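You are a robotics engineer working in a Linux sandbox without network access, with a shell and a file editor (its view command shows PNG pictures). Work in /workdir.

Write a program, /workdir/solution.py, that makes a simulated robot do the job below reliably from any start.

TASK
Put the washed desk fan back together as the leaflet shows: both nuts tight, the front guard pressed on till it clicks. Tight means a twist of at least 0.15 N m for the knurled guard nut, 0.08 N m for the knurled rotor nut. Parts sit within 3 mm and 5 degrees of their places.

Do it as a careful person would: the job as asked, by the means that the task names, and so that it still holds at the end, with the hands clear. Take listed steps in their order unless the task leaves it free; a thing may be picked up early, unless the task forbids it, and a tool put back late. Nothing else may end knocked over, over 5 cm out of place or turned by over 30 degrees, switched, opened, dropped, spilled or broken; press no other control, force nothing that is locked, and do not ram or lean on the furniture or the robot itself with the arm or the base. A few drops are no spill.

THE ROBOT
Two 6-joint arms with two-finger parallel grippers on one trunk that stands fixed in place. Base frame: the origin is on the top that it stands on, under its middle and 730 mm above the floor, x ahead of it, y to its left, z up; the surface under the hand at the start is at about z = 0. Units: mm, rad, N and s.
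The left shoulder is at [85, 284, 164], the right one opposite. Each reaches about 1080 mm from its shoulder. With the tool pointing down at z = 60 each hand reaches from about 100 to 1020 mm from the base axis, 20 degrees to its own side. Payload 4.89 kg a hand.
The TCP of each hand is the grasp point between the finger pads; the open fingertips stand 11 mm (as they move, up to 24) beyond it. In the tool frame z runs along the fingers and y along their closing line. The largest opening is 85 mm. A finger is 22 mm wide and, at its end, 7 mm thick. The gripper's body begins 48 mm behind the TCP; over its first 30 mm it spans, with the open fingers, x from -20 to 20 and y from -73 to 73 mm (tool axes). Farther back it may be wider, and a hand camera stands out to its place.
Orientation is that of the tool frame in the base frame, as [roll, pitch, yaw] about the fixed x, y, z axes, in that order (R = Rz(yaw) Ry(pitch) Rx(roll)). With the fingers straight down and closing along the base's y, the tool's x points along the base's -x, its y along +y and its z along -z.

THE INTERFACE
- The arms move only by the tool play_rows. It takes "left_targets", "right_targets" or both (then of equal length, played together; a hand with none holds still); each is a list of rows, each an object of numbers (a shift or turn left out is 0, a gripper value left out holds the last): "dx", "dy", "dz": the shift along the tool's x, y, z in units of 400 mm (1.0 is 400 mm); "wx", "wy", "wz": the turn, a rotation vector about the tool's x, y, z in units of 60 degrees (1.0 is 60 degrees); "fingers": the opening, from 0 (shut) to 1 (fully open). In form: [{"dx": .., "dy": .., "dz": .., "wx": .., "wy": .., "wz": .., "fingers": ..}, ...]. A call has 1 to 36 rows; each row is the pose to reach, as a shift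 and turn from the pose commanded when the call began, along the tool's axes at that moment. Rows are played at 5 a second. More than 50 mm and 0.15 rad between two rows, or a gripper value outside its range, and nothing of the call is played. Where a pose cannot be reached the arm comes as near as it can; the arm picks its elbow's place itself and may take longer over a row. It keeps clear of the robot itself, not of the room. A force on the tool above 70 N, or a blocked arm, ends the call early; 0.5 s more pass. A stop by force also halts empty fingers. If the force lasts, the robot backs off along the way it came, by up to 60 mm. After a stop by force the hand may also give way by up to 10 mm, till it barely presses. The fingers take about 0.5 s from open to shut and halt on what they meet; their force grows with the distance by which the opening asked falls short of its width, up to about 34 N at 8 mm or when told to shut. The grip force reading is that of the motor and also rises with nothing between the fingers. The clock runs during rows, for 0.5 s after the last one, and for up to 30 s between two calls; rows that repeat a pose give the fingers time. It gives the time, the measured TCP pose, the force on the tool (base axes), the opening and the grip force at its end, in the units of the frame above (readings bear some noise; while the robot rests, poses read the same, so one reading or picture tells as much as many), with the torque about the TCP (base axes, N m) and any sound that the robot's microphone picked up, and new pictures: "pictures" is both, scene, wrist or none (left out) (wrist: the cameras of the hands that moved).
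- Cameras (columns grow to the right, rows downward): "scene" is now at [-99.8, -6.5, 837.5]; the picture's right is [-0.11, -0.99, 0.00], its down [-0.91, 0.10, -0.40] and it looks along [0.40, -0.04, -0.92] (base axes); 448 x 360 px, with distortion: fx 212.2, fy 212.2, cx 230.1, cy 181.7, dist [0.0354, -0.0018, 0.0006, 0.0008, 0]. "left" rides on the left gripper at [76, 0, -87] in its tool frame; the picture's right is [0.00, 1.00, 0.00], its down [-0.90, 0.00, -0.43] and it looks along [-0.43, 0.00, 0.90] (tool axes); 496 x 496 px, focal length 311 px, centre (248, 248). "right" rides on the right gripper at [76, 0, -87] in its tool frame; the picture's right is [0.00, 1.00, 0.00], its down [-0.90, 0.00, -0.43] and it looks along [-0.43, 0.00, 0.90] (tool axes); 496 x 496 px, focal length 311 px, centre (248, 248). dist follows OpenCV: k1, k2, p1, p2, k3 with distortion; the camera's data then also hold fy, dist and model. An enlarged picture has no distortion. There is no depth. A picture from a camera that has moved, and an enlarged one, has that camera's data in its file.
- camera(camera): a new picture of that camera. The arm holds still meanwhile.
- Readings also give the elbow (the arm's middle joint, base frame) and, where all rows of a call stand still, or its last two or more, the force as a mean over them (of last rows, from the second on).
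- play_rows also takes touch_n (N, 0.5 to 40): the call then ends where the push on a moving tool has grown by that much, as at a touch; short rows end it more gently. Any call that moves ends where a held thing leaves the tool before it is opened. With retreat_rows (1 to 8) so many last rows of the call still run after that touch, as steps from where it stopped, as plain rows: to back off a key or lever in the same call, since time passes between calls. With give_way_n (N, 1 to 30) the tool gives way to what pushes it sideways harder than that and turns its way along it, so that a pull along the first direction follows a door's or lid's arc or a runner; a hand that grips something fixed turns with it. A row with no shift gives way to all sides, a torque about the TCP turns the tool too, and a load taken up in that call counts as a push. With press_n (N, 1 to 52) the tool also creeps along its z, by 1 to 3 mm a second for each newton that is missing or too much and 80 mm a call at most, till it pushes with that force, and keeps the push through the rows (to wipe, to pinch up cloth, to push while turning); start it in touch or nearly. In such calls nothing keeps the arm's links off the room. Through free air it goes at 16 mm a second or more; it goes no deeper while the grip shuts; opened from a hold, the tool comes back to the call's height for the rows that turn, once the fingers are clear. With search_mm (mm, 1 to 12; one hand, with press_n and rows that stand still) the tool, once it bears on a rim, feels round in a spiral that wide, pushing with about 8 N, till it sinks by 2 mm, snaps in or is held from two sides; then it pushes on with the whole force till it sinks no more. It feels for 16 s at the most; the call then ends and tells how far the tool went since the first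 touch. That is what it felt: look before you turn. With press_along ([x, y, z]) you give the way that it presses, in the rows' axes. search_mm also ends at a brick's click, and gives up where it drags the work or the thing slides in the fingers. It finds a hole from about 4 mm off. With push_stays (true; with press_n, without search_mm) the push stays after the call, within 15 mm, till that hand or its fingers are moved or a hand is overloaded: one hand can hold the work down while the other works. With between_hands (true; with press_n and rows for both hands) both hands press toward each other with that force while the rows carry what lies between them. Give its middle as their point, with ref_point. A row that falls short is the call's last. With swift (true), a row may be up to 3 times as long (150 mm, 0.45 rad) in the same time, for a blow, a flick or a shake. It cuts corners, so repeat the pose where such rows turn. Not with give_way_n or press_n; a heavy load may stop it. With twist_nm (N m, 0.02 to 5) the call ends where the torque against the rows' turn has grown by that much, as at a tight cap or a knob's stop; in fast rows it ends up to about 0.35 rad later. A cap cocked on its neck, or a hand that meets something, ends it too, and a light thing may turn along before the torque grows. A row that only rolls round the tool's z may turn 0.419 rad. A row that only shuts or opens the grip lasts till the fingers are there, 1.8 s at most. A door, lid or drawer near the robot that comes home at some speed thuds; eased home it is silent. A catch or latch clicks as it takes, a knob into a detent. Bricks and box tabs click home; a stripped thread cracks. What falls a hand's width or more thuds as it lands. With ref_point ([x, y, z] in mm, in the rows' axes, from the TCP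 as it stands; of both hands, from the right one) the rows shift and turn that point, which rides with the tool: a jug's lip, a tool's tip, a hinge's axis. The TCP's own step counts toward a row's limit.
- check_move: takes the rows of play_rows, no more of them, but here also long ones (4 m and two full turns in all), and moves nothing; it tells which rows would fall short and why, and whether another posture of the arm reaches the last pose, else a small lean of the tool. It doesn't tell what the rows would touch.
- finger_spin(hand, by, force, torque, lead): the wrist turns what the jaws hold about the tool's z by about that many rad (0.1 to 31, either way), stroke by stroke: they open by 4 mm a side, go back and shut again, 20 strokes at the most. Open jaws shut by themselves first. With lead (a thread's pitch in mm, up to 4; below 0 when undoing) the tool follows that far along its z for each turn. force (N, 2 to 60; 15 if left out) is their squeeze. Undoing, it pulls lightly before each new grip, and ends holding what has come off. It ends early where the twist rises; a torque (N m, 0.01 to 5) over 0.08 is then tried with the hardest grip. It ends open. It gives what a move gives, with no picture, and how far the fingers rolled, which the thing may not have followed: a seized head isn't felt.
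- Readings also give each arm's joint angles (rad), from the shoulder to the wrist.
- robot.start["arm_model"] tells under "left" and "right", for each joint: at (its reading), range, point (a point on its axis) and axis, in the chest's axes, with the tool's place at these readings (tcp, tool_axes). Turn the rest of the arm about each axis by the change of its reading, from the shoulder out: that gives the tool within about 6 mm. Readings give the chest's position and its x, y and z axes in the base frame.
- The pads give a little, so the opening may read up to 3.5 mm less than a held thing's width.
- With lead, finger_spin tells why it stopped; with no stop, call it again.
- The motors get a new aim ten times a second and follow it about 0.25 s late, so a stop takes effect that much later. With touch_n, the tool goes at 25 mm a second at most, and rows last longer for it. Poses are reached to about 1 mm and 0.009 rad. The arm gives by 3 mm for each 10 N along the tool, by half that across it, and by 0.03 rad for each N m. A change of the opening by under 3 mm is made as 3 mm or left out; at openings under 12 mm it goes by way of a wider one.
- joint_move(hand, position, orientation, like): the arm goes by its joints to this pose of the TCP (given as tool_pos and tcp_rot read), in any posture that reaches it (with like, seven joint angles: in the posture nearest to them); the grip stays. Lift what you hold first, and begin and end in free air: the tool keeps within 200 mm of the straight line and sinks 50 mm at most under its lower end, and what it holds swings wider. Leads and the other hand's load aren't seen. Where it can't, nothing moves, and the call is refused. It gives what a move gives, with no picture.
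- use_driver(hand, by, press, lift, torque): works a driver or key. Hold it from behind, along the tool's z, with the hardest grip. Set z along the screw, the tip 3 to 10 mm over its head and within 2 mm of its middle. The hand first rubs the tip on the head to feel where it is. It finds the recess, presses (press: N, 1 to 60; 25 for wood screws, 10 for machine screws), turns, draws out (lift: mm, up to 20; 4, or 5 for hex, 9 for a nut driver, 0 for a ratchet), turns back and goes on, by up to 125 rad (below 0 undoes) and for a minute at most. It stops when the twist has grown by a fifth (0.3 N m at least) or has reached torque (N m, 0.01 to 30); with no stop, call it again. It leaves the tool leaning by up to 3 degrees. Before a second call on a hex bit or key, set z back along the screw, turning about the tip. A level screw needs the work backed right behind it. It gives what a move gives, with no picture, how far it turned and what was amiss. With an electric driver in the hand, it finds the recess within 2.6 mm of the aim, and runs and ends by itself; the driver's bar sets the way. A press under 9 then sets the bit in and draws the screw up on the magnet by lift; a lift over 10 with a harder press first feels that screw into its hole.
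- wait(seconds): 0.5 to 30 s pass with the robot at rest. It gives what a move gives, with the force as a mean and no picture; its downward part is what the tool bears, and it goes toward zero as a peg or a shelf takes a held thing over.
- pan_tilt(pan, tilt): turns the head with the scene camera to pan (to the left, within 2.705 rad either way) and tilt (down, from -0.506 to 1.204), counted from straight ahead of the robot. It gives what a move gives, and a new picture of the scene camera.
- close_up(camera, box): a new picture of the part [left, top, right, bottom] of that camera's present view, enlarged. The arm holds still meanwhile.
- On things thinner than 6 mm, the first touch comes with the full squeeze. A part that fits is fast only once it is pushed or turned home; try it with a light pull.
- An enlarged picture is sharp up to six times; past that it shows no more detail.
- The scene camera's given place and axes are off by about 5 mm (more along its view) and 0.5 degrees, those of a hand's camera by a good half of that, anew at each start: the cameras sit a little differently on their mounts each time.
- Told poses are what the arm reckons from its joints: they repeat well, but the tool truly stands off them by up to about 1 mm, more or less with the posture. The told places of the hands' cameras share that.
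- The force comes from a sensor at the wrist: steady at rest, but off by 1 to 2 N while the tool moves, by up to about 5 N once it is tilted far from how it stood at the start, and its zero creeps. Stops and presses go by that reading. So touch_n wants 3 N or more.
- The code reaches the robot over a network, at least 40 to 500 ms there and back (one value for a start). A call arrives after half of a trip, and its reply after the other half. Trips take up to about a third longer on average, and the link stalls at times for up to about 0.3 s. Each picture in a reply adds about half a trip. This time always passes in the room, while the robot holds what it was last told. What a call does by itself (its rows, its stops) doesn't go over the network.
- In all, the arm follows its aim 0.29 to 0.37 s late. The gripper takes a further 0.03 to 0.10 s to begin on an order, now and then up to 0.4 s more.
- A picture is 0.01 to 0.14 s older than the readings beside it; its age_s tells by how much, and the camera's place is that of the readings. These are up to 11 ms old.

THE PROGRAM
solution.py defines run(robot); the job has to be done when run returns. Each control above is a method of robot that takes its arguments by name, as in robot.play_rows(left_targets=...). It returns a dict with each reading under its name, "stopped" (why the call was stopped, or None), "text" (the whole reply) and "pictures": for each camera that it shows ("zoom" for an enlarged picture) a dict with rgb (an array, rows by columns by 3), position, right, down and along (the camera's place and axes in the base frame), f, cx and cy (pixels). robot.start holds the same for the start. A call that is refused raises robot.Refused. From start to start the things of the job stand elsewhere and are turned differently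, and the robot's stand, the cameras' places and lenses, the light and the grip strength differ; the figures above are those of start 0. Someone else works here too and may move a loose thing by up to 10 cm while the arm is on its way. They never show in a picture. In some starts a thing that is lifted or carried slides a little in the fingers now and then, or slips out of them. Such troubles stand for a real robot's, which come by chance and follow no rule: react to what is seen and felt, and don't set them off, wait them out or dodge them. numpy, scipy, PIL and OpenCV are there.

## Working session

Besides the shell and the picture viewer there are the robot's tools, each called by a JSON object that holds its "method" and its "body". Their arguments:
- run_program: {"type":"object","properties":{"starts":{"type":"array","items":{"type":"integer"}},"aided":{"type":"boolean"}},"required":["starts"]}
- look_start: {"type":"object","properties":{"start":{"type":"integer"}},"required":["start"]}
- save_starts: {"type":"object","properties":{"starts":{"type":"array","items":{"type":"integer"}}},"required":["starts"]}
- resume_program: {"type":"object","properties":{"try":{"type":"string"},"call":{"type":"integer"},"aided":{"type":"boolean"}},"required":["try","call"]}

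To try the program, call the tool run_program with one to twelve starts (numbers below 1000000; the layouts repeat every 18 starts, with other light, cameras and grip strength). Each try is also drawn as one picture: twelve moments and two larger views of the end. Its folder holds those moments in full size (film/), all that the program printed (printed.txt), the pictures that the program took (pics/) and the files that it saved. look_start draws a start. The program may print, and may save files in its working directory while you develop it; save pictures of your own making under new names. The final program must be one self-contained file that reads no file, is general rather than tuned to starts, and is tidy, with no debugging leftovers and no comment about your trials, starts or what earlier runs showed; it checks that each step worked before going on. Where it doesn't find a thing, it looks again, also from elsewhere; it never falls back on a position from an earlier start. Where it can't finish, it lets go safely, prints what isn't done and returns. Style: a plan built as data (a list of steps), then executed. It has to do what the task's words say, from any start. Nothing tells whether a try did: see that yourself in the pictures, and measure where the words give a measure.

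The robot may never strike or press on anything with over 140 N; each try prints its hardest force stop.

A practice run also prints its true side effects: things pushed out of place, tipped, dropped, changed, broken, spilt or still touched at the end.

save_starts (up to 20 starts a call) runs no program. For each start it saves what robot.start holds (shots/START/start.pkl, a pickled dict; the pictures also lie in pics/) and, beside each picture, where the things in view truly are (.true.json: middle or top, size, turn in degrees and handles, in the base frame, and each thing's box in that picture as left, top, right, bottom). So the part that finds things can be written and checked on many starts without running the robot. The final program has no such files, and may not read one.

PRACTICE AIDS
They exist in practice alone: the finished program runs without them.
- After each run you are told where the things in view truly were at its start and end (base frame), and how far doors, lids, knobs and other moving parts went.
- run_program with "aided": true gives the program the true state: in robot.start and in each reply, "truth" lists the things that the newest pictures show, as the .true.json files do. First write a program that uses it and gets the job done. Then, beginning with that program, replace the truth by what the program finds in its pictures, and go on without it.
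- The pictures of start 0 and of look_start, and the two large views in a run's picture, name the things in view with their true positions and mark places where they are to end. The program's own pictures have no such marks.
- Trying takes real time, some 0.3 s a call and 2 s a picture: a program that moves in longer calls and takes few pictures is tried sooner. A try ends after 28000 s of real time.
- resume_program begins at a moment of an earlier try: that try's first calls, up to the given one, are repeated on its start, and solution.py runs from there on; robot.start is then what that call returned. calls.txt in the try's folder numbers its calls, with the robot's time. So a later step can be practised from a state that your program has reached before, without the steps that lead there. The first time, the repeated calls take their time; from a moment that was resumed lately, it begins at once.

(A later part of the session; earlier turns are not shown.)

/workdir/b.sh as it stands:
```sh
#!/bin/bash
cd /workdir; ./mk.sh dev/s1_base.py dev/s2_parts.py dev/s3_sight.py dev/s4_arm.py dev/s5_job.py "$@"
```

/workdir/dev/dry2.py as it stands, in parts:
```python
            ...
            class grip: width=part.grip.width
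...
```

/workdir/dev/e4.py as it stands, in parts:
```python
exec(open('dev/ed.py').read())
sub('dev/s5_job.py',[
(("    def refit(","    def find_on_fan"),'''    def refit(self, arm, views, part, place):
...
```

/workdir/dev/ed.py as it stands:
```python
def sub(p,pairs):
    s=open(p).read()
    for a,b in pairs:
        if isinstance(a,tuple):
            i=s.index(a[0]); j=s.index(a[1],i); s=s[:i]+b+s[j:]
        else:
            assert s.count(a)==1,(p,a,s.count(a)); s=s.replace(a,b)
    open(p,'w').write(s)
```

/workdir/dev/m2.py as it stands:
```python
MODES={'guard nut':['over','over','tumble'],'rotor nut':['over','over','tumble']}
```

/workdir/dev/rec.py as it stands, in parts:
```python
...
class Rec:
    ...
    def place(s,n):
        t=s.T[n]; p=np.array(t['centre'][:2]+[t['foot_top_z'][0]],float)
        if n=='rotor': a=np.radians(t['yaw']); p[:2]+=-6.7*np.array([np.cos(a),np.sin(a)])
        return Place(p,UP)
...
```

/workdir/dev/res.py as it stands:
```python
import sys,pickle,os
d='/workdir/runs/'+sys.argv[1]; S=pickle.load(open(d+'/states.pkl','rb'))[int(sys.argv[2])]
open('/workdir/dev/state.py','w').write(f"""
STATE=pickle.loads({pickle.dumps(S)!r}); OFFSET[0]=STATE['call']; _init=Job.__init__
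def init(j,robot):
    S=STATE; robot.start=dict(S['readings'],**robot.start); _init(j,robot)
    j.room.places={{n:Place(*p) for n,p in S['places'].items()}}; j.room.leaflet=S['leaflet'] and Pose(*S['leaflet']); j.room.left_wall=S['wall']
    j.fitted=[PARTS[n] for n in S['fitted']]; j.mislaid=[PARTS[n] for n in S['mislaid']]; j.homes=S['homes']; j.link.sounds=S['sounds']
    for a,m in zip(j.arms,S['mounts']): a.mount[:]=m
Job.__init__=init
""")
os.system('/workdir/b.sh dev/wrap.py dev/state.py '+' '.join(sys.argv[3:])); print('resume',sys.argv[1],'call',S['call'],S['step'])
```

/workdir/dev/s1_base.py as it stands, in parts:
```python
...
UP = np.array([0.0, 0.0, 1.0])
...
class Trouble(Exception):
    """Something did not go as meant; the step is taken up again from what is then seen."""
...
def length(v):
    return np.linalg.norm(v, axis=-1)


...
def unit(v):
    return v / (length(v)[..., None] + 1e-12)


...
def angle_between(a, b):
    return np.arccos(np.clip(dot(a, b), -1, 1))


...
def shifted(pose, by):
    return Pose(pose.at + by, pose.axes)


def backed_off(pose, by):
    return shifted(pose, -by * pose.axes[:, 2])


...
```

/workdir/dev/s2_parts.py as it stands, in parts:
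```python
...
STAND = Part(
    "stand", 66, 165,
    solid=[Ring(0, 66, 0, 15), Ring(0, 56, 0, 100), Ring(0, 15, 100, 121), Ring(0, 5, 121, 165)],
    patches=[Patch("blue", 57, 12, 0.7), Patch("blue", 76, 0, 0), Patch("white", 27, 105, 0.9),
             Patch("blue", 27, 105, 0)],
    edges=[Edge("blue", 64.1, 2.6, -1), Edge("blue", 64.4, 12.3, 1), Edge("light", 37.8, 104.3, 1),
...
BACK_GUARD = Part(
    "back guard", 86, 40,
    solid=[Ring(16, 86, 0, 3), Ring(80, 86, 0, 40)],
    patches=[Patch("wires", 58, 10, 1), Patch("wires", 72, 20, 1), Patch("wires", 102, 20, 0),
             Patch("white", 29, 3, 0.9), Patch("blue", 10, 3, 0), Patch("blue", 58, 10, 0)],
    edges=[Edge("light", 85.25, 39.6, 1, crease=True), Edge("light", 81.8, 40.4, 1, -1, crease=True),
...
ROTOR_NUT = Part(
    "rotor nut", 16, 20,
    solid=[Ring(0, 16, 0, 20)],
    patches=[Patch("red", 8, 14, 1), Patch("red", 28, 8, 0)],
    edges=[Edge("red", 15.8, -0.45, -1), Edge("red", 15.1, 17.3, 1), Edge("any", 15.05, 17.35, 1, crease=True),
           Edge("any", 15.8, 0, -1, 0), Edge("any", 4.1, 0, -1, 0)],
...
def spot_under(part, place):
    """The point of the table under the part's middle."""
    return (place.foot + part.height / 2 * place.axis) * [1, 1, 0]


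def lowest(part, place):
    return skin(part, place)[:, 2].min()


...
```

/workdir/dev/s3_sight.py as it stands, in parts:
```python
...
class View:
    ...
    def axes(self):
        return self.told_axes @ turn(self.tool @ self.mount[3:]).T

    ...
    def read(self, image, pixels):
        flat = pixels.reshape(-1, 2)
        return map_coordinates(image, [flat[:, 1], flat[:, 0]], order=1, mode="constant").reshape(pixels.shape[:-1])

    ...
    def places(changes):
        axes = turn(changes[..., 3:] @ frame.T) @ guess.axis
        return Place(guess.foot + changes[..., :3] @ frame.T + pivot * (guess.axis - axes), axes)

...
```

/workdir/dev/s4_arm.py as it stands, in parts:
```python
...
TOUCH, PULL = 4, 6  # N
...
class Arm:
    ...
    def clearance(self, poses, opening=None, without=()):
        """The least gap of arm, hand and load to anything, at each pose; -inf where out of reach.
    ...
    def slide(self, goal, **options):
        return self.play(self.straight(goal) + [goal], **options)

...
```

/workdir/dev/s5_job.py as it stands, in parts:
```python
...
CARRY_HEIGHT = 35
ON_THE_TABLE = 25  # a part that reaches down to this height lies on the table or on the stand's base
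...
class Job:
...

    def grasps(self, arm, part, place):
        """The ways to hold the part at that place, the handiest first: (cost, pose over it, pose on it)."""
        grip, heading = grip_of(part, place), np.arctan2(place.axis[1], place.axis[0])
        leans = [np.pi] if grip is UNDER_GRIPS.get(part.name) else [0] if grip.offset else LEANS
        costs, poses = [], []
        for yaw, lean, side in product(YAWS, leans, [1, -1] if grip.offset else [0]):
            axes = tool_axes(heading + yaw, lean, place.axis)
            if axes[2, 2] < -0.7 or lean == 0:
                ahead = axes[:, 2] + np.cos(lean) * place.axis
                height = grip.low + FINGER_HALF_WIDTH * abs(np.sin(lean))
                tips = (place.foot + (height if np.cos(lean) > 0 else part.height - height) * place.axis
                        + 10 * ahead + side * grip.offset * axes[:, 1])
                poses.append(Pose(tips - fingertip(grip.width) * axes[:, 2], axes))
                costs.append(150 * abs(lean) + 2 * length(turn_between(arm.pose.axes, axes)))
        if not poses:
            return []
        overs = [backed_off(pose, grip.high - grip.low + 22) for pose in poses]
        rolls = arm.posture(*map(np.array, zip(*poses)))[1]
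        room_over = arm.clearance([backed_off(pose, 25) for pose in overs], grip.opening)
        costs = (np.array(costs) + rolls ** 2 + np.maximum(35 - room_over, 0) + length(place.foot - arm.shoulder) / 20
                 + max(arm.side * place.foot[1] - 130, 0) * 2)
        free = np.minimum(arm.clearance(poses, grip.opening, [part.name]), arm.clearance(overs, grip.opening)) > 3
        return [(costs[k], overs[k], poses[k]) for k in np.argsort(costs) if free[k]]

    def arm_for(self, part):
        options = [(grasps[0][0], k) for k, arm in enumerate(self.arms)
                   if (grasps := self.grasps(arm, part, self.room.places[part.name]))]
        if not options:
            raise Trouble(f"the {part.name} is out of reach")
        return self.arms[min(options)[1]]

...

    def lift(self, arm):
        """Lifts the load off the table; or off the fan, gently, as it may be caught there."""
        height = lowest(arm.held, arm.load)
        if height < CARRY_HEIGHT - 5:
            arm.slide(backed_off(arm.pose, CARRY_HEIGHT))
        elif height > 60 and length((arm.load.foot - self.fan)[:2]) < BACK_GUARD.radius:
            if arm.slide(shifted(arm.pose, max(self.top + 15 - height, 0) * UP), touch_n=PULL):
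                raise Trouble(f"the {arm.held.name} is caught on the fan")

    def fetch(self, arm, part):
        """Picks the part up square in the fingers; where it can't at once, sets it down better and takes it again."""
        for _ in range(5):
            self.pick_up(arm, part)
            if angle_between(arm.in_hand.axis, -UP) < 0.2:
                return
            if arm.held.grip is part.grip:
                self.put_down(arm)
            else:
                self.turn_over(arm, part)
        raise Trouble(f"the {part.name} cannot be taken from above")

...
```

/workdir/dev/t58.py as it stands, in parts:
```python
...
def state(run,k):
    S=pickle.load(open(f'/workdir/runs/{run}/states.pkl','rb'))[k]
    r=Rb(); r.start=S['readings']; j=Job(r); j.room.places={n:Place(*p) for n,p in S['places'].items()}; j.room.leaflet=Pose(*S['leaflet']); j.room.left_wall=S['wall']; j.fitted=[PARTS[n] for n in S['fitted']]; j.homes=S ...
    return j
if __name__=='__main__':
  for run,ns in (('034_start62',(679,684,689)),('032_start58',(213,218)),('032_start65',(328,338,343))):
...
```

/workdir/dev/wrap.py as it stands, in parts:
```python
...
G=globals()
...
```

```bash
cd /workdir && cat runs/042_start77/trace.txt | grep -v 'find_near\|< refit \(stand\|rotor\|front\|guard\)\|travel' | sed 's/  */ /g' | cut -c1-150 | head -40
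```

```text
[0 t118] > attempt back guard
[0 t118] STATE 0
[0 t118] > survey back guard
[11 t122] < refit back guard [455.9 34.1 12.9] 9.8deg s0.90 d0.19 T[455. 36. -9.] tilt 10 yaw -126.0 
[13 t122] < refit back guard [457. 32.3 12.4] 9.8deg s0.76 d0.37 T[455. 36. -9.] tilt 10 yaw -126.0 
[20 t122] > measure_fan left back guard
[30 t153] > take_hold left back guard
[35 t160] < refit back guard [454.3 33.6 12.9] 9.8deg s0.84 d0.30 T[455. 36. -9.] tilt 10 yaw -126.0 
[39 t164] < refit back guard [454.3 33.5 12.9] 9.8deg s0.83 d0.30 T[455. 36. -9.] tilt 10 yaw -126.0 
[42 t168] < refit back guard [453.9 33.6 12.9] 9.8deg s0.86 d0.33 T[455. 36. -9.] tilt 10 yaw -126.0 
[44 t174] > lift left
[47 t175] < measure_load in hand [ -0.3 -83.2 53.6] [1.4 0.1] open 2.8 
[47 t175] > put_on left back guard
[47 t175] > carry left [469.5 -83.8 105. ] 187
[47 t175] ! carry the left arm has no clear way
[47 t175] ! put_on the left arm has no clear way
[47 t175] ! attempt the left arm has no clear way
[47 t175] > let_go 
[49 t208] > lift left
[49 t208] > put_down left
[49 t208] > carry left [280. 180. 0.] 35
[49 t208] ! carry the left arm has no clear way
[49 t208] > carry left [280. 240. 0.] 35
[49 t208] ! carry the left arm has no clear way
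[49 t208] > carry left [220. 180. 0.] 35
[49 t208] ! carry the left arm has no clear way
[49 t208] > carry left [320. 140. 0.] 35
[49 t208] ! carry the left arm has no clear way
[49 t208] > carry left [320. 280. 0.] 35
[49 t208] ! carry the left arm has no clear way
[49 t208] > carry left [340. 200. 0.] 35
[49 t208] ! carry the left arm has no clear way
[49 t208] > carry left [160. 140. 0.] 35
[49 t208] ! carry the left arm has no clear way
[49 t208] > carry left [ 220. -340. 0.] 35
[49 t208] ! carry the left arm has no clear way
[49 t208] > carry left [453.3 36.9 0. ] 35
[49 t208] ! carry the left arm has no clear way
[49 t208] ! put_down there is no room to put the back guard down
[53 t244] > attempt back guard
```

```bash
cd /workdir && cat > dev/e5.py <<'E'
exec(open('dev/ed.py').read())
sub('dev/s5_job.py',[
(("    def lift(self","    def fetch("),'''    def lift(self, arm):
        """Lifts the load off the table and clear of the stand; or off the fan, gently, as it may be caught there."""
        height, away = lowest(arm.held, arm.load), spot_under(arm.held, arm.load) - self.fan
        if height < ON_THE_TABLE:
            overlap = max(STAND.radius + arm.held.radius - length(away), 0)
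            arm.slide(shifted(backed_off(arm.pose, CARRY_HEIGHT), overlap * unit(away)))
        elif length(away) < BACK_GUARD.radius:
            if arm.slide(shifted(arm.pose, max(self.top + 15 - height, 0) * UP), touch_n=PULL):
                raise Trouble(f"the {arm.held.name} is caught on the fan")

'''),
])
E
python3 dev/e5.py; grep -n "ON_THE_TABLE\|def turn_over\|UNDER_GRIPS" dev/s?_*.py | cut -c1-140; python3 dev/res.py 035_start76 1
```

```text
dev/s2_parts.py:72:UNDER_GRIPS = {ROTOR.name: Grip(36, 50, 0, 22, 26), FRONT_GUARD.name: Grip(9, 26, 85.5, 47, 59)}
dev/s2_parts.py:98:    return [UP, -UP, *spokes(UP, 8)] if part in NUTS else [UP, -UP] if part.name in UNDER_GRIPS else [UP]
dev/s2_parts.py:106:    return UNDER_GRIPS.get(part.name, part.grip) if place.axis[2] < -0.7 else part.grip
dev/s5_job.py:19:ON_THE_TABLE = 25  # a part that reaches down to this height lies on the table or on the stand's base
dev/s5_job.py:135:        if part not in self.mislaid or lowest(part, place) > ON_THE_TABLE:
dev/s5_job.py:196:        leans = [np.pi] if grip is UNDER_GRIPS.get(part.name) else [0] if grip.offset else LEANS
dev/s5_job.py:232:            if lowest(part, before) > ON_THE_TABLE:
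dev/s5_job.py:259:        if lowest(part, arm.load) < ON_THE_TABLE:
dev/s5_job.py:268:        if height < ON_THE_TABLE:
dev/s5_job.py:287:    def turn_over(self, arm, part):
dev/s5_job.py:467:            if lies and lowest(other, lies) > ON_THE_TABLE and not (guided and other is part):
resume 035_start76 call 91 back guard
```

{"method": "resume_program", "body": {"try": "035_start76", "call": 91, "aided": true}}

```text
start 76: the program ran to its end; ended at 955 s after 388 calls; force stops 0; side effects: none; picture: runs/043_start76/film.png
truly, at the start (base frame, mm): desk fan stand middle [209.0, -51.0, 83.0], turned 174.0 degrees; white back guard middle [195.0, 150.0, 20.0], turned -75.0 degrees; knurled guard nut middle [250.0, 327.0, 7.0], turned -81.0 degrees; knurled rotor nut middle [361.0, 295.0, 10.0], turned -147.0 degrees; blue front guard middle [260.0, -247.0, 30.0], turned -87.0 degrees; leaflet middle [506.0, 199.0, 133.0], turned -90.0 degrees; succulent middle [575.0, -550.0, 53.0], turned -90.0 degrees; pack of cards middle [580.0, -430.0, 10.0], turned -78.0 degrees; domino middle [605.0, -360.0, 4.0], turned 5.0 degrees; harmonica middle [490.0, -465.0, 11.0], turned -98.0 degrees; domino middle [530.0, -315.0, 4.0], turned 10.0 degrees; domino middle [590.0, -295.0, 4.0], turned -20.0 degrees; domino middle [550.0, -250.0, 4.0], turned -69.0 degrees; domino middle [600.0, -165.0, 4.0], turned -82.0 degrees; domino middle [605.0, -235.0, 4.0], turned -104.0 degrees; domino middle [545.0, -180.0, 4.0], turned -122.0 degrees
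truly, at the end (base frame, mm): desk fan stand middle [204.0, -48.0, 83.0], turned 174.0 degrees; white back guard middle [204.0, -48.0, 125.0], turned -171.0 degrees; fan rotor middle [207.0, -42.0, 140.0], turned 64.0 degrees; knurled guard nut middle [204.0, -48.0, 114.0], turned 163.0 degrees; knurled rotor nut middle [204.0, -48.0, 163.0], turned 153.0 degrees; blue front guard middle [204.0, -48.0, 168.0], turned -42.0 degrees; leaflet middle [506.0, 199.0, 133.0], turned -90.0 degrees
The fan is together.
sim time 954.6 calls 388
```

```bash
cd /workdir && ./b.sh dev/wrap.py dev/m2.py dev/drop.py
```

```text
(no output)
```

{"method": "run_program", "body": {"starts": [62,63,65,68,69], "aided": true}}

```text
start 62: the program ran to its end; ended at 1292 s after 634 calls; force stops 0; side effects: none; picture: runs/044_start62/film.png
truly, at the start (base frame, mm): desk fan stand middle [292.0, 114.0, 83.0], turned -67.0 degrees; white back guard middle [265.0, 300.0, 20.0], turned -90.0 degrees; fan rotor middle [213.0, -330.0, 13.0], turned 24.0 degrees; knurled guard nut middle [185.0, 459.0, 7.0], turned -139.0 degrees; knurled rotor nut middle [330.0, 425.0, 10.0], turned -122.0 degrees; blue front guard middle [202.0, -99.0, 30.0], turned -98.0 degrees; leaflet middle [512.0, 326.0, 133.0], turned -88.0 degrees; domino middle [550.0, -100.0, 4.0], turned -69.0 degrees; domino middle [530.0, -165.0, 4.0], turned 10.0 degrees; domino middle [590.0, -145.0, 4.0], turned -20.0 degrees; domino middle [605.0, -85.0, 4.0], turned -104.0 degrees; domino middle [545.0, -30.0, 4.0], turned -122.0 degrees; domino middle [605.0, -210.0, 4.0], turned 5.0 degrees; domino middle [600.0, -15.0, 4.0], turned -82.0 degrees; pack of cards middle [580.0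, -280.0, 10.0], turned -78.0 degrees; harmonica middle [490.0, -315.0, 11.0], turned -98.0 degrees
truly, at the end (base frame, mm): desk fan stand middle [282.0, 119.0, 83.0], turned -68.0 degrees; white back guard middle [283.0, 119.0, 125.0], turned -151.0 degrees; fan rotor middle [283.0, 125.0, 140.0], turned 84.0 degrees; knurled guard nut middle [282.0, 119.0, 114.0], turned -28.0 degrees; knurled rotor nut middle [282.0, 119.0, 163.0], turned 35.0 degrees; blue front guard middle [283.0, 119.0, 168.0], turned -84.0 degrees; leaflet middle [512.0, 326.0, 133.0], turned -88.0 degrees; stand fan plug middle [649.0, -590.0, 190.0], turned -90.0 degrees; harmonica middle [490.0, -315.0, 11.0], turned -98.0 degrees
guard nut: forced drop over
rotor nut: forced drop tumble
The fan is together.
sim time 1292.4 calls 634

start 63: the program ran to its end; ended at 1568 s after 757 calls; force stops 0; side effects: none; picture: runs/044_start63/film.png
truly, at the start (base frame, mm): desk fan stand middle [359.0, 13.0, 83.0], turned -104.0 degrees; white back guard middle [341.0, 199.0, 20.0], turned -89.0 degrees; fan rotor middle [426.0, -425.0, 13.0], turned -80.0 degrees; knurled guard nut middle [181.0, 294.0, 7.0], turned -95.0 degrees; knurled rotor nut middle [383.0, 398.0, 10.0], turned 125.0 degrees; blue front guard middle [428.0, -197.0, 30.0], turned -103.0 degrees; leaflet middle [625.0, 197.0, 133.0], turned -88.0 degrees; domino middle [650.0, -200.0, 4.0], turned -69.0 degrees; domino middle [630.0, -265.0, 4.0], turned 10.0 degrees; domino middle [645.0, -130.0, 4.0], turned -122.0 degrees; domino middle [690.0, -245.0, 4.0], turned -20.0 degrees; domino middle [705.0, -185.0, 4.0], turned -104.0 degrees; domino middle [700.0, -115.0, 4.0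], turned -82.0 degrees; domino middle [705.0, -310.0, 4.0], turned 5.0 degrees; harmonica middle [590.0, -415.0, 11.0], turned -98.0 degrees; pack of cards middle [680.0, -380.0, 10.0], turned -78.0 degrees
truly, at the end (base frame, mm): desk fan stand middle [353.0, 14.0, 83.0], turned -103.0 degrees; white back guard middle [353.0, 13.0, 125.0], turned -117.0 degrees; fan rotor middle [360.0, 11.0, 140.0], turned -27.0 degrees; knurled guard nut middle [353.0, 14.0, 114.0], turned -60.0 degrees; knurled rotor nut middle [353.0, 14.0, 163.0], turned -60.0 degrees; blue front guard middle [353.0, 13.0, 168.0], turned -67.0 degrees
guard nut: forced drop over
rotor nut: forced drop over
rotor nut: the rotor nut left the fingers
front guard: the front guard left the fingers
The fan is together.
sim time 1568.3 calls 757

start 65: the program ran to its end; ended at 1551 s after 754 calls; force stops 0; side effects: none; picture: runs/044_start65/film.png
truly, at the start (base frame, mm): desk fan stand middle [256.0, 64.0, 83.0], turned 177.0 degrees; white back guard middle [185.0, 237.0, 20.0], turned -92.0 degrees; fan rotor middle [299.0, -370.0, 13.0], turned 175.0 degrees; knurled rotor nut middle [267.0, 386.0, 10.0], turned -75.0 degrees; blue front guard middle [172.0, -139.0, 30.0], turned -99.0 degrees; leaflet middle [461.0, 255.0, 133.0], turned -95.0 degrees; domino middle [540.0, -195.0, 4.0], turned -20.0 degrees; domino middle [480.0, -215.0, 4.0], turned 10.0 degrees; domino middle [500.0, -150.0, 4.0], turned -69.0 degrees; domino middle [555.0, -135.0, 4.0], turned -104.0 degrees; domino middle [555.0, -260.0, 4.0], turned 5.0 degrees; pack of cards middle [530.0, -330.0, 10.0], turned -78.0 degrees; domino middle [495.0, -80.0, 4.0], turned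 -122.0 degrees; domino middle [550.0, -65.0, 4.0], turned -82.0 degrees; harmonica middle [440.0, -365.0, 11.0], turned -98.0 degrees; succulent middle [525.0, -450.0, 53.0], turned -90.0 degrees
truly, at the end (base frame, mm): desk fan stand middle [252.0, 68.0, 83.0], turned 178.0 degrees; white back guard middle [252.0, 68.0, 125.0], turned -139.0 degrees; fan rotor middle [253.0, 62.0, 140.0], turned -84.0 degrees; knurled guard nut middle [252.0, 68.0, 114.0], turned -67.0 degrees; knurled rotor nut middle [252.0, 68.0, 163.0], turned -106.0 degrees; blue front guard middle [252.0, 68.0, 168.0], turned -84.0 degrees; leaflet middle [461.0, 255.0, 133.0], turned -95.0 degrees; harmonica middle [440.0, -365.0, 11.0], turned -98.0 degrees; stand fan plug middle [599.0, -640.0, 190.0], turned -90.0 degrees; succulent middle [525.0, -450.0, 53.0], turned -90.0 degrees
guard nut: forced drop over
rotor nut: forced drop over
The fan is together.
sim time 1550.5 calls 754

start 68: the program ran to its end; ended at 1616 s after 849 calls; force stops 0; side effects: none; picture: runs/044_start68/film.png
truly, at the start (base frame, mm): desk fan stand middle [290.0, 103.0, 83.0], turned -84.0 degrees; white back guard middle [233.0, 303.0, 20.0], turned -89.0 degrees; fan rotor middle [244.0, -348.0, 13.0], turned -3.0 degrees; knurled guard nut middle [245.0, 432.0, 7.0], turned 8.0 degrees; knurled rotor nut middle [329.0, 477.0, 10.0], turned -122.0 degrees; blue front guard middle [184.0, -108.0, 30.0], turned -72.0 degrees; leaflet middle [504.0, 285.0, 133.0], turned -94.0 degrees; domino middle [550.0, -100.0, 4.0], turned -69.0 degrees; domino middle [590.0, -145.0, 4.0], turned -20.0 degrees; domino middle [530.0, -165.0, 4.0], turned 10.0 degrees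; domino middle [605.0, -85.0, 4.0], turned -104.0 degrees; domino middle [545.0, -30.0, 4.0], turned -122.0 degrees; domino middle [605.0, -210.0, 4.0], turned 5.0 degrees; domino middle [600.0, -15.0, 4.0], turned -82.0 degrees; pack of cards middle [580.0, -280.0, 10.0], turned -78.0 degrees; harmonica middle [490.0, -315.0, 11.0], turned -98.0 degrees
truly, at the end (base frame, mm): desk fan stand middle [285.0, 109.0, 83.0], turned -85.0 degrees; white back guard middle [284.0, 108.0, 125.0], turned -151.0 degrees; fan rotor middle [283.0, 115.0, 140.0], turned 99.0 degrees; knurled guard nut middle [285.0, 109.0, 114.0], turned -90.0 degrees; knurled rotor nut middle [285.0, 109.0, 163.0], turned 83.0 degrees; blue front guard middle [284.0, 108.0, 168.0], turned -59.0 degrees; leaflet middle [504.0, 285.0, 133.0], turned -94.0 degrees; stand fan plug middle [649.0, -590.0, 190.0], turned -90.0 degrees; harmonica middle [490.0, -315.0, 11.0], turned -98.0 degrees
guard nut: forced drop tumble
rotor: the rotor left the fingers
rotor nut: forced drop over
rotor nut: the rotor nut left the fingers
front guard: the front guard left the fingers
The fan is together.
sim time 1615.9 calls 849

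start 69: the program ran to its end; ended at 1081 s after 627 calls; force stops 0; side effects: none; picture: runs/044_start69/film.png
truly, at the start (base frame, mm): desk fan stand middle [380.0, -6.0, 83.0], turned -89.0 degrees; white back guard middle [335.0, 210.0, 20.0], turned -92.0 degrees; fan rotor middle [341.0, -449.0, 13.0], turned 180.0 degrees; knurled guard nut middle [198.0, 329.0, 7.0], turned -61.0 degrees; knurled rotor nut middle [399.0, 378.0, 10.0], turned -102.0 degrees; blue front guard middle [363.0, -219.0, 30.0], turned -103.0 degrees; leaflet middle [613.0, 216.0, 133.0], turned -93.0 degrees; domino middle [630.0, -265.0, 4.0], turned 10.0 degrees; domino middle [650.0, -200.0, 4.0], turned -69.0 degrees; harmonica middle [590.0, -415.0, 11.0], turned -98.0 degrees; domino middle [645.0, -130.0, 4.0], turned -122.0 degrees; domino middle [690.0, -245.0, 4.0], turned -20.0 degrees; domino middle [705.0, -185.0, 4.0], turned -104.0 degrees; domino middle [705.0, -310.0, 4.0], turned 5.0 degrees; pack of cards middle [680.0, -380.0, 10.0], turned -78.0 degrees; domino middle [700.0, -115.0, 4.0], turned -82.0 degrees
truly, at the end (base frame, mm): desk fan stand middle [376.0, -3.0, 83.0], turned -90.0 degrees; white back guard middle [377.0, -4.0, 125.0], turned -127.0 degrees; fan rotor middle [159.0, 93.0, 13.0], turned -90.0 degrees; knurled guard nut middle [376.0, -3.0, 114.0], turned 169.0 degrees; knurled rotor nut middle [394.0, 58.0, 122.0], turned -167.0 degrees; blue front guard middle [363.0, -219.0, 30.0], turned -103.0 degrees; leaflet middle [613.0, 216.0, 133.0], turned -93.0 degrees
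guard nut: forced drop tumble
rotor nut: forced drop over
rotor: the left arm has no clear way
rotor: the rotor nut is out of reach
rotor: the rotor nut is out of reach
rotor: the rotor nut is out of reach
rotor: the rotor nut is out of reach
rotor: the rotor nut is out of reach
rotor: the rotor nut is out of reach
rotor: the rotor nut is out of reach
rotor: the rotor nut is out of reach
rotor: the rotor nut is out of reach
rotor: the rotor nut is out of reach
Not done: rotor, rotor nut, front guard
sim time 1080.6 calls 627
```

```bash
cd /workdir && awk '/DROP over rotor nut/{d=1} d{print} /out of reach/{if(++n>1)exit}' runs/044_start69/trace.txt | grep -v 'find_near\|< refit \(stand\|front\)\|travel\|blade' | sed 's/  */ /g' | cut -c1-170 | head -50
```

```text
[371 t743] DROP over rotor nut [ 0.3 -0.1 188.1]
[372 t746] ! carry forced drop over
[372 t746] ! put_on forced drop over
[372 t746] ! attempt forced drop over
[372 t746] > let_go 
[378 t754] > attempt rotor nut
[378 t754] STATE 5
[378 t754] > survey rotor nut
[389 t758] > find_on_fan rotor nut
[402 t787] < find_fallen rotor nut [393.3 54.1 132.1] 152.9deg s0.87 d0.09 | [393.2 54.1 132.1] 153.4deg s0.87 d0.09 T[394. 58. 122.] tilt 153 yaw -167.0 cpu18.1
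[402 t787] > reach_under_rotor rotor nut
[402 t787] > set_aside rotor
[402 t787] > take_hold right rotor
[406 t811] < refit rotor [377.4 -3.9 127. ] 0.0deg s0.69 (next 0.66 20deg) d0.55 T[376.7 -3.5 127. ] tilt 0 yaw -105.0 
[408 t815] < refit rotor [377.4 -3.8 127. ] 0.0deg s0.78 (next 0.66 20deg) d0.52 T[376.7 -3.5 127. ] tilt 0 yaw -105.0 
[412 t821] > lift right
[414 t824] < measure_load in hand [ 1.2 0.3 40.6] [-0. 0.2] open 36.0 
[414 t824] > put_down right
[414 t824] > carry right [160. 100. 0.] 35
[417 t830] < measure_load in hand [ 1.1 -0.1 40.6] [-0. 0.2] open 36.0 
[420 t837] > release right rotor [160.3 100.1 0. ] 0.0deg
[422 t840] > find_on_fan rotor nut
[435 t860] < find_fallen rotor nut [393.2 54.1 131.5] 154.5deg s0.91 d0.09 | [393.2 54.1 131.5] 154.1deg s0.91 d0.09 T[394. 58. 122.] tilt 153 yaw -167.0 cpu18.5
[435 t860] > attempt rotor
[435 t860] STATE 6
[435 t860] > survey rotor
[446 t887] < refit rotor [160.6 102.5 -0. ] 0.0deg s0.88 (next 0.66 22deg) d0.35 T[159. 99.7 0. ] tilt 0 yaw -90.0 
[448 t887] < refit rotor [161.4 100.2 -0. ] 0.0deg s0.80 (next 0.66 22deg) d0.17 T[159. 99.7 0. ] tilt 0 yaw -90.0 
[450 t887] > set_aside rotor nut
[450 t887] > take_hold left rotor nut
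[454 t906] < refit rotor nut [392.1 55.4 131.5] 154.5deg s0.73 (next 0.66 22deg) d0.49 T[394. 58. 122.] tilt 153 yaw -167.0 
[454 t906] ! take_hold the left arm has no clear way
[454 t906] ! set_aside the left arm has no clear way
[454 t906] ! attempt the left arm has no clear way
[454 t906] > let_go 
[460 t917] > attempt rotor
[460 t917] STATE 7
[460 t917] > survey rotor
[471 t920] < refit rotor [160.7 102.4 -0. ] 0.0deg s0.87 (next 0.66 22deg) d0.35 T[159. 99.7 0. ] tilt 0 yaw -90.0 
[473 t920] < refit rotor [161.6 100.5 -0. ] 0.0deg s0.80 (next 0.66 22deg) d0.17 T[159. 99.7 0. ] tilt 0 yaw -90.0 
[475 t920] > set_aside rotor nut
[475 t920] ! set_aside the rotor nut is out of reach
[475 t920] ! attempt the rotor nut is out of reach
```

```bash
cd /workdir && cat > dev/t66.py <<'E'
exec(open('/workdir/dev/t58.py').read().split("if __name__")[0])
j=state('044_start69',7); part=ROTOR_NUT; p=j.room.places[part.name]; print(p.foot-j.fan,p.axis)
src=open('/workdir/dev/s5_job.py').read(); 
import textwrap
g=textwrap.dedent(src[src.index('    def grasps('):src.index('    def arm_for')])
for opening in (48,42,39):
  for lim in (3,2,1):
    exec(g.replace('> 3\n',f'> {lim}\n')); pt=part._replace(grip=part.grip._replace(opening=opening))
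    print(opening,lim,[(len(G),[(round(c),round(np.degrees(angle_between(o.axes[:,2],-UP)))) for c,o,_ in G[:3]]) for a in j.arms for G in [grasps(j,a,pt,p)]])
E
python3 dev/t66.py
```

```text
[ 14.82  55.96 131.5 ] [ 0.16  0.4  -0.9 ]
48 3 [(0, []), (0, [])]
48 2 [(2, [(430, 7), (432, 7)]), (2, [(433, 7), (439, 7)])]
48 1 [(10, [(408, 13), (409, 13), (430, 7)]), (10, [(410, 13), (417, 13), (432, 1)])]
42 3 [(2, [(430, 7), (432, 7)]), (2, [(433, 7), (439, 7)])]
42 2 [(10, [(408, 13), (409, 13), (430, 7)]), (10, [(411, 13), (417, 13), (432, 1)])]
42 1 [(18, [(408, 13), (409, 13), (430, 7)]), (18, [(411, 13), (417, 13), (432, 1)])]
39 3 [(6, [(430, 7), (432, 7), (453, 9)]), (6, [(433, 7), (439, 7), (456, 8)])]
39 2 [(14, [(408, 13), (410, 13), (430, 7)]), (14, [(411, 13), (418, 13), (432, 1)])]
39 1 [(24, [(388, 21), (389, 21), (408, 13)]), (24, [(390, 21), (398, 21), (411, 13)])]
```

```bash
cd /workdir && cat > dev/e6.py <<'E'
exec(open('dev/ed.py').read())
sub('dev/s5_job.py',[
(("        room_over = arm.clearance([backed_off(pose, 25)","    def arm_for("),'''        room = np.minimum(arm.clearance(poses, grip.opening, [part.name]), arm.clearance(overs, grip.opening))
        room_over = arm.clearance([backed_off(pose, 25) for pose in overs], grip.opening)
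        costs = (np.array(costs) + rolls ** 2 + np.maximum(35 - room_over, 0) + 600 * (room <= 3)
                 + length(place.foot - arm.shoulder) / 20 + max(arm.side * place.foot[1] - 130, 0) * 2)
        return [(costs[k], overs[k], poses[k]) for k in np.argsort(costs) if room[k] > 1]

'''),
])
E
python3 dev/e6.py; python3 dev/res.py 044_start69 7
```

```text
resume 044_start69 call 460 rotor
```

{"method": "resume_program", "body": {"try": "044_start69", "call": 460, "aided": true}}

```text
start 69: the program ran to its end; ended at 1565 s after 286 calls; force stops 0; side effects: none; picture: runs/045_start69/film.png
truly, at the start (base frame, mm): desk fan stand middle [380.0, -6.0, 83.0], turned -89.0 degrees; white back guard middle [335.0, 210.0, 20.0], turned -92.0 degrees; fan rotor middle [341.0, -449.0, 13.0], turned 180.0 degrees; knurled guard nut middle [198.0, 329.0, 7.0], turned -61.0 degrees; knurled rotor nut middle [399.0, 378.0, 10.0], turned -102.0 degrees; blue front guard middle [363.0, -219.0, 30.0], turned -103.0 degrees; leaflet middle [613.0, 216.0, 133.0], turned -93.0 degrees; domino middle [630.0, -265.0, 4.0], turned 10.0 degrees; domino middle [650.0, -200.0, 4.0], turned -69.0 degrees; harmonica middle [590.0, -415.0, 11.0], turned -98.0 degrees; domino middle [645.0, -130.0, 4.0], turned -122.0 degrees; domino middle [690.0, -245.0, 4.0], turned -20.0 degrees; domino middle [705.0, -185.0, 4.0], turned -104.0 degrees; domino middle [705.0, -310.0, 4.0], turned 5.0 degrees; pack of cards middle [680.0, -380.0, 10.0], turned -78.0 degrees; domino middle [700.0, -115.0, 4.0], turned -82.0 degrees
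truly, at the end (base frame, mm): desk fan stand middle [375.0, -3.0, 83.0], turned -90.0 degrees; white back guard middle [375.0, -4.0, 125.0], turned -127.0 degrees; fan rotor middle [373.0, -9.0, 140.0], turned -106.0 degrees; knurled guard nut middle [375.0, -3.0, 114.0], turned 169.0 degrees; knurled rotor nut middle [375.0, -3.0, 163.0], turned -88.0 degrees; blue front guard middle [375.0, -4.0, 168.0], turned -73.0 degrees; leaflet middle [613.0, 216.0, 133.0], turned -93.0 degrees
rotor: the rotor nut left the fingers
The fan is together.
sim time 1564.8 calls 286
```

```bash
cd /workdir && for s in 72 73; do awk '/DROP over rotor/{d=1} d{print} /! attempt/{if(d&&++n>2)exit}' runs/035_start$s/trace.txt | grep -v 'find_near\|< refit \(stand\|front\|rotor nut\)\|travel\|blade\|> let_go\|! put_on\|! carry' | sed 's/  */ /g' | cut -c1-170 | head -24; echo; done
```

```text
[371 t722] DROP over rotor [ -0.3 -0.3 187.3]
[372 t725] ! attempt forced drop over
[379 t735] > attempt rotor
[379 t735] STATE 6
[379 t735] > survey rotor
[386 t735] < refit rotor [313.9 30.1 0. ] 0.0deg s0.27 d0.49 T[344.8 54.7 152. ] tilt 50 yaw -97.0 
[387 t735] < refit rotor [ 578.4 -311.1 -0. ] 0.0deg s0.35 d0.54 T[344.8 54.7 152. ] tilt 50 yaw -97.0 
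[388 t735] < refit rotor [ 594.1 -347. 0. ] 0.0deg s0.39 d0.44 T[344.8 54.7 152. ] tilt 50 yaw -97.0 
[391 t735] > find_on_fan rotor
[404 t768] < find_fallen rotor T[344.8 54.7 152. ] tilt 50 yaw -97.0 cpu2.4
[416 t779] < refit rotor [ 603.6 -337.5 0. ] 0.0deg s0.49 d0.44 T[344.8 54.7 152. ] tilt 50 yaw -97.0 
[417 t779] < refit rotor [ 593.2 -340.6 -0. ] 0.0deg s0.44 d0.41 T[344.8 54.7 152. ] tilt 50 yaw -97.0 
[418 t779] < refit rotor [ 584.2 -314.9 -0. ] 0.0deg s0.38 d0.49 T[344.8 54.7 152. ] tilt 50 yaw -97.0 
[429 t793] < refit rotor [324.9 101.2 0. ] 0.0deg s0.36 d0.58 T[344.8 54.7 152. ] tilt 50 yaw -97.0 
[430 t793] < refit rotor [325.5 100.6 0. ] 0.0deg s0.38 d0.55 T[344.8 54.7 152. ] tilt 50 yaw -97.0 
[431 t793] < refit rotor [318.7 14.1 0. ] 0.0deg s0.34 d0.60 T[344.8 54.7 152. ] tilt 50 yaw -97.0 
[433 t804] > measure_fan right rotor
[442 t816] > take_hold right rotor
[447 t828] < refit rotor [ 602.1 -337.4 0. ] 0.0deg s0.44 d0.61 T[348.1 59.6 151. ] tilt 50 yaw -82.0 
[450 t831] < refit rotor [ 601.8 -337.5 0. ] 0.0deg s0.43 d0.61 T[348.1 59.6 151. ] tilt 50 yaw -82.0 
[452 t835] < refit rotor [ 599.7 -337. 0. ] 0.0deg s0.44 d0.61 T[348.1 59.6 151. ] tilt 50 yaw -82.0 
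[456 t840] < refit rotor [ 600.3 -337.5 0. ] 0.0deg s0.44 d0.62 T[348.1 59.6 151. ] tilt 50 yaw -82.0 
[458 t843] < refit rotor [ 599.3 -337. 0. ] 0.0deg s0.44 d0.57 T[348.1 59.6 151. ] tilt 50 yaw -82.0 
[460 t847] ! take_hold the fingers did not shut on the rotor

[304 t581] DROP over rotor [ 44.9 -66.8 186.5]
[305 t583] ! attempt forced drop over
[312 t593] > attempt rotor
[312 t593] STATE 4
[312 t593] > survey rotor
[319 t593] < refit rotor [370.5 94. 0. ] 0.0deg s0.74 d0.23 T[370.1 93.3 13. ] tilt 180 yaw -128.0 
[320 t593] < refit rotor [369.4 96.6 0. ] 0.0deg s0.64 d0.23 T[370.1 93.3 13. ] tilt 180 yaw -128.0 
[323 t593] > measure_fan left rotor
[332 t616] > take_hold left rotor
[336 t625] < refit rotor [368.6 95.2 0. ] 0.0deg s0.71 d0.64 T[370.1 93.3 13. ] tilt 180 yaw -128.0 
[339 t628] < refit rotor [368.8 95.4 0. ] 0.0deg s0.63 d0.69 T[370.1 93.3 13. ] tilt 180 yaw -128.0 
[340 t631] stop stopped in row 3 (left hand): the force on the tool changed by as much [372.3 89.2 45.6] [-0.9, -0.2, 1.2] yaw -59.6
[344 t635] < refit rotor [367.3 95.9 0. ] 0.0deg s0.61 d0.65 T[369.2 94.2 15. ] tilt 175 yaw -129.0 
[347 t637] < refit rotor [367.2 95.9 0. ] 0.0deg s0.66 d0.71 T[369.2 94.2 15. ] tilt 175 yaw -129.0 
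[349 t641] < refit rotor [367.5 96.1 0. ] 0.0deg s0.42 d0.75 T[369.2 94.2 15. ] tilt 175 yaw -129.0 
[350 t643] > lift left
[352 t645] < measure_load in hand [13.2 -0.1 41.9] [-20.9 -0.4] open 35.1 
[352 t645] > put_down left
[352 t645] > carry left [320. 300. 0.] 35
[352 t645] detour 4
[355 t664] < measure_load in hand [13.1 -0.2 41.9] [-20.9 -0.4] open 35.1 
[357 t668] stop stopped in row 5 (left hand): the force on the tool changed by as much [322.9 298.2 44.4] [-0.3, -0.6, -0.3] yaw -19.7
[358 t670] > release left rotor [320.4 299.8 0. ] 0.0deg
[360 t672] > take_hold left rotor
```

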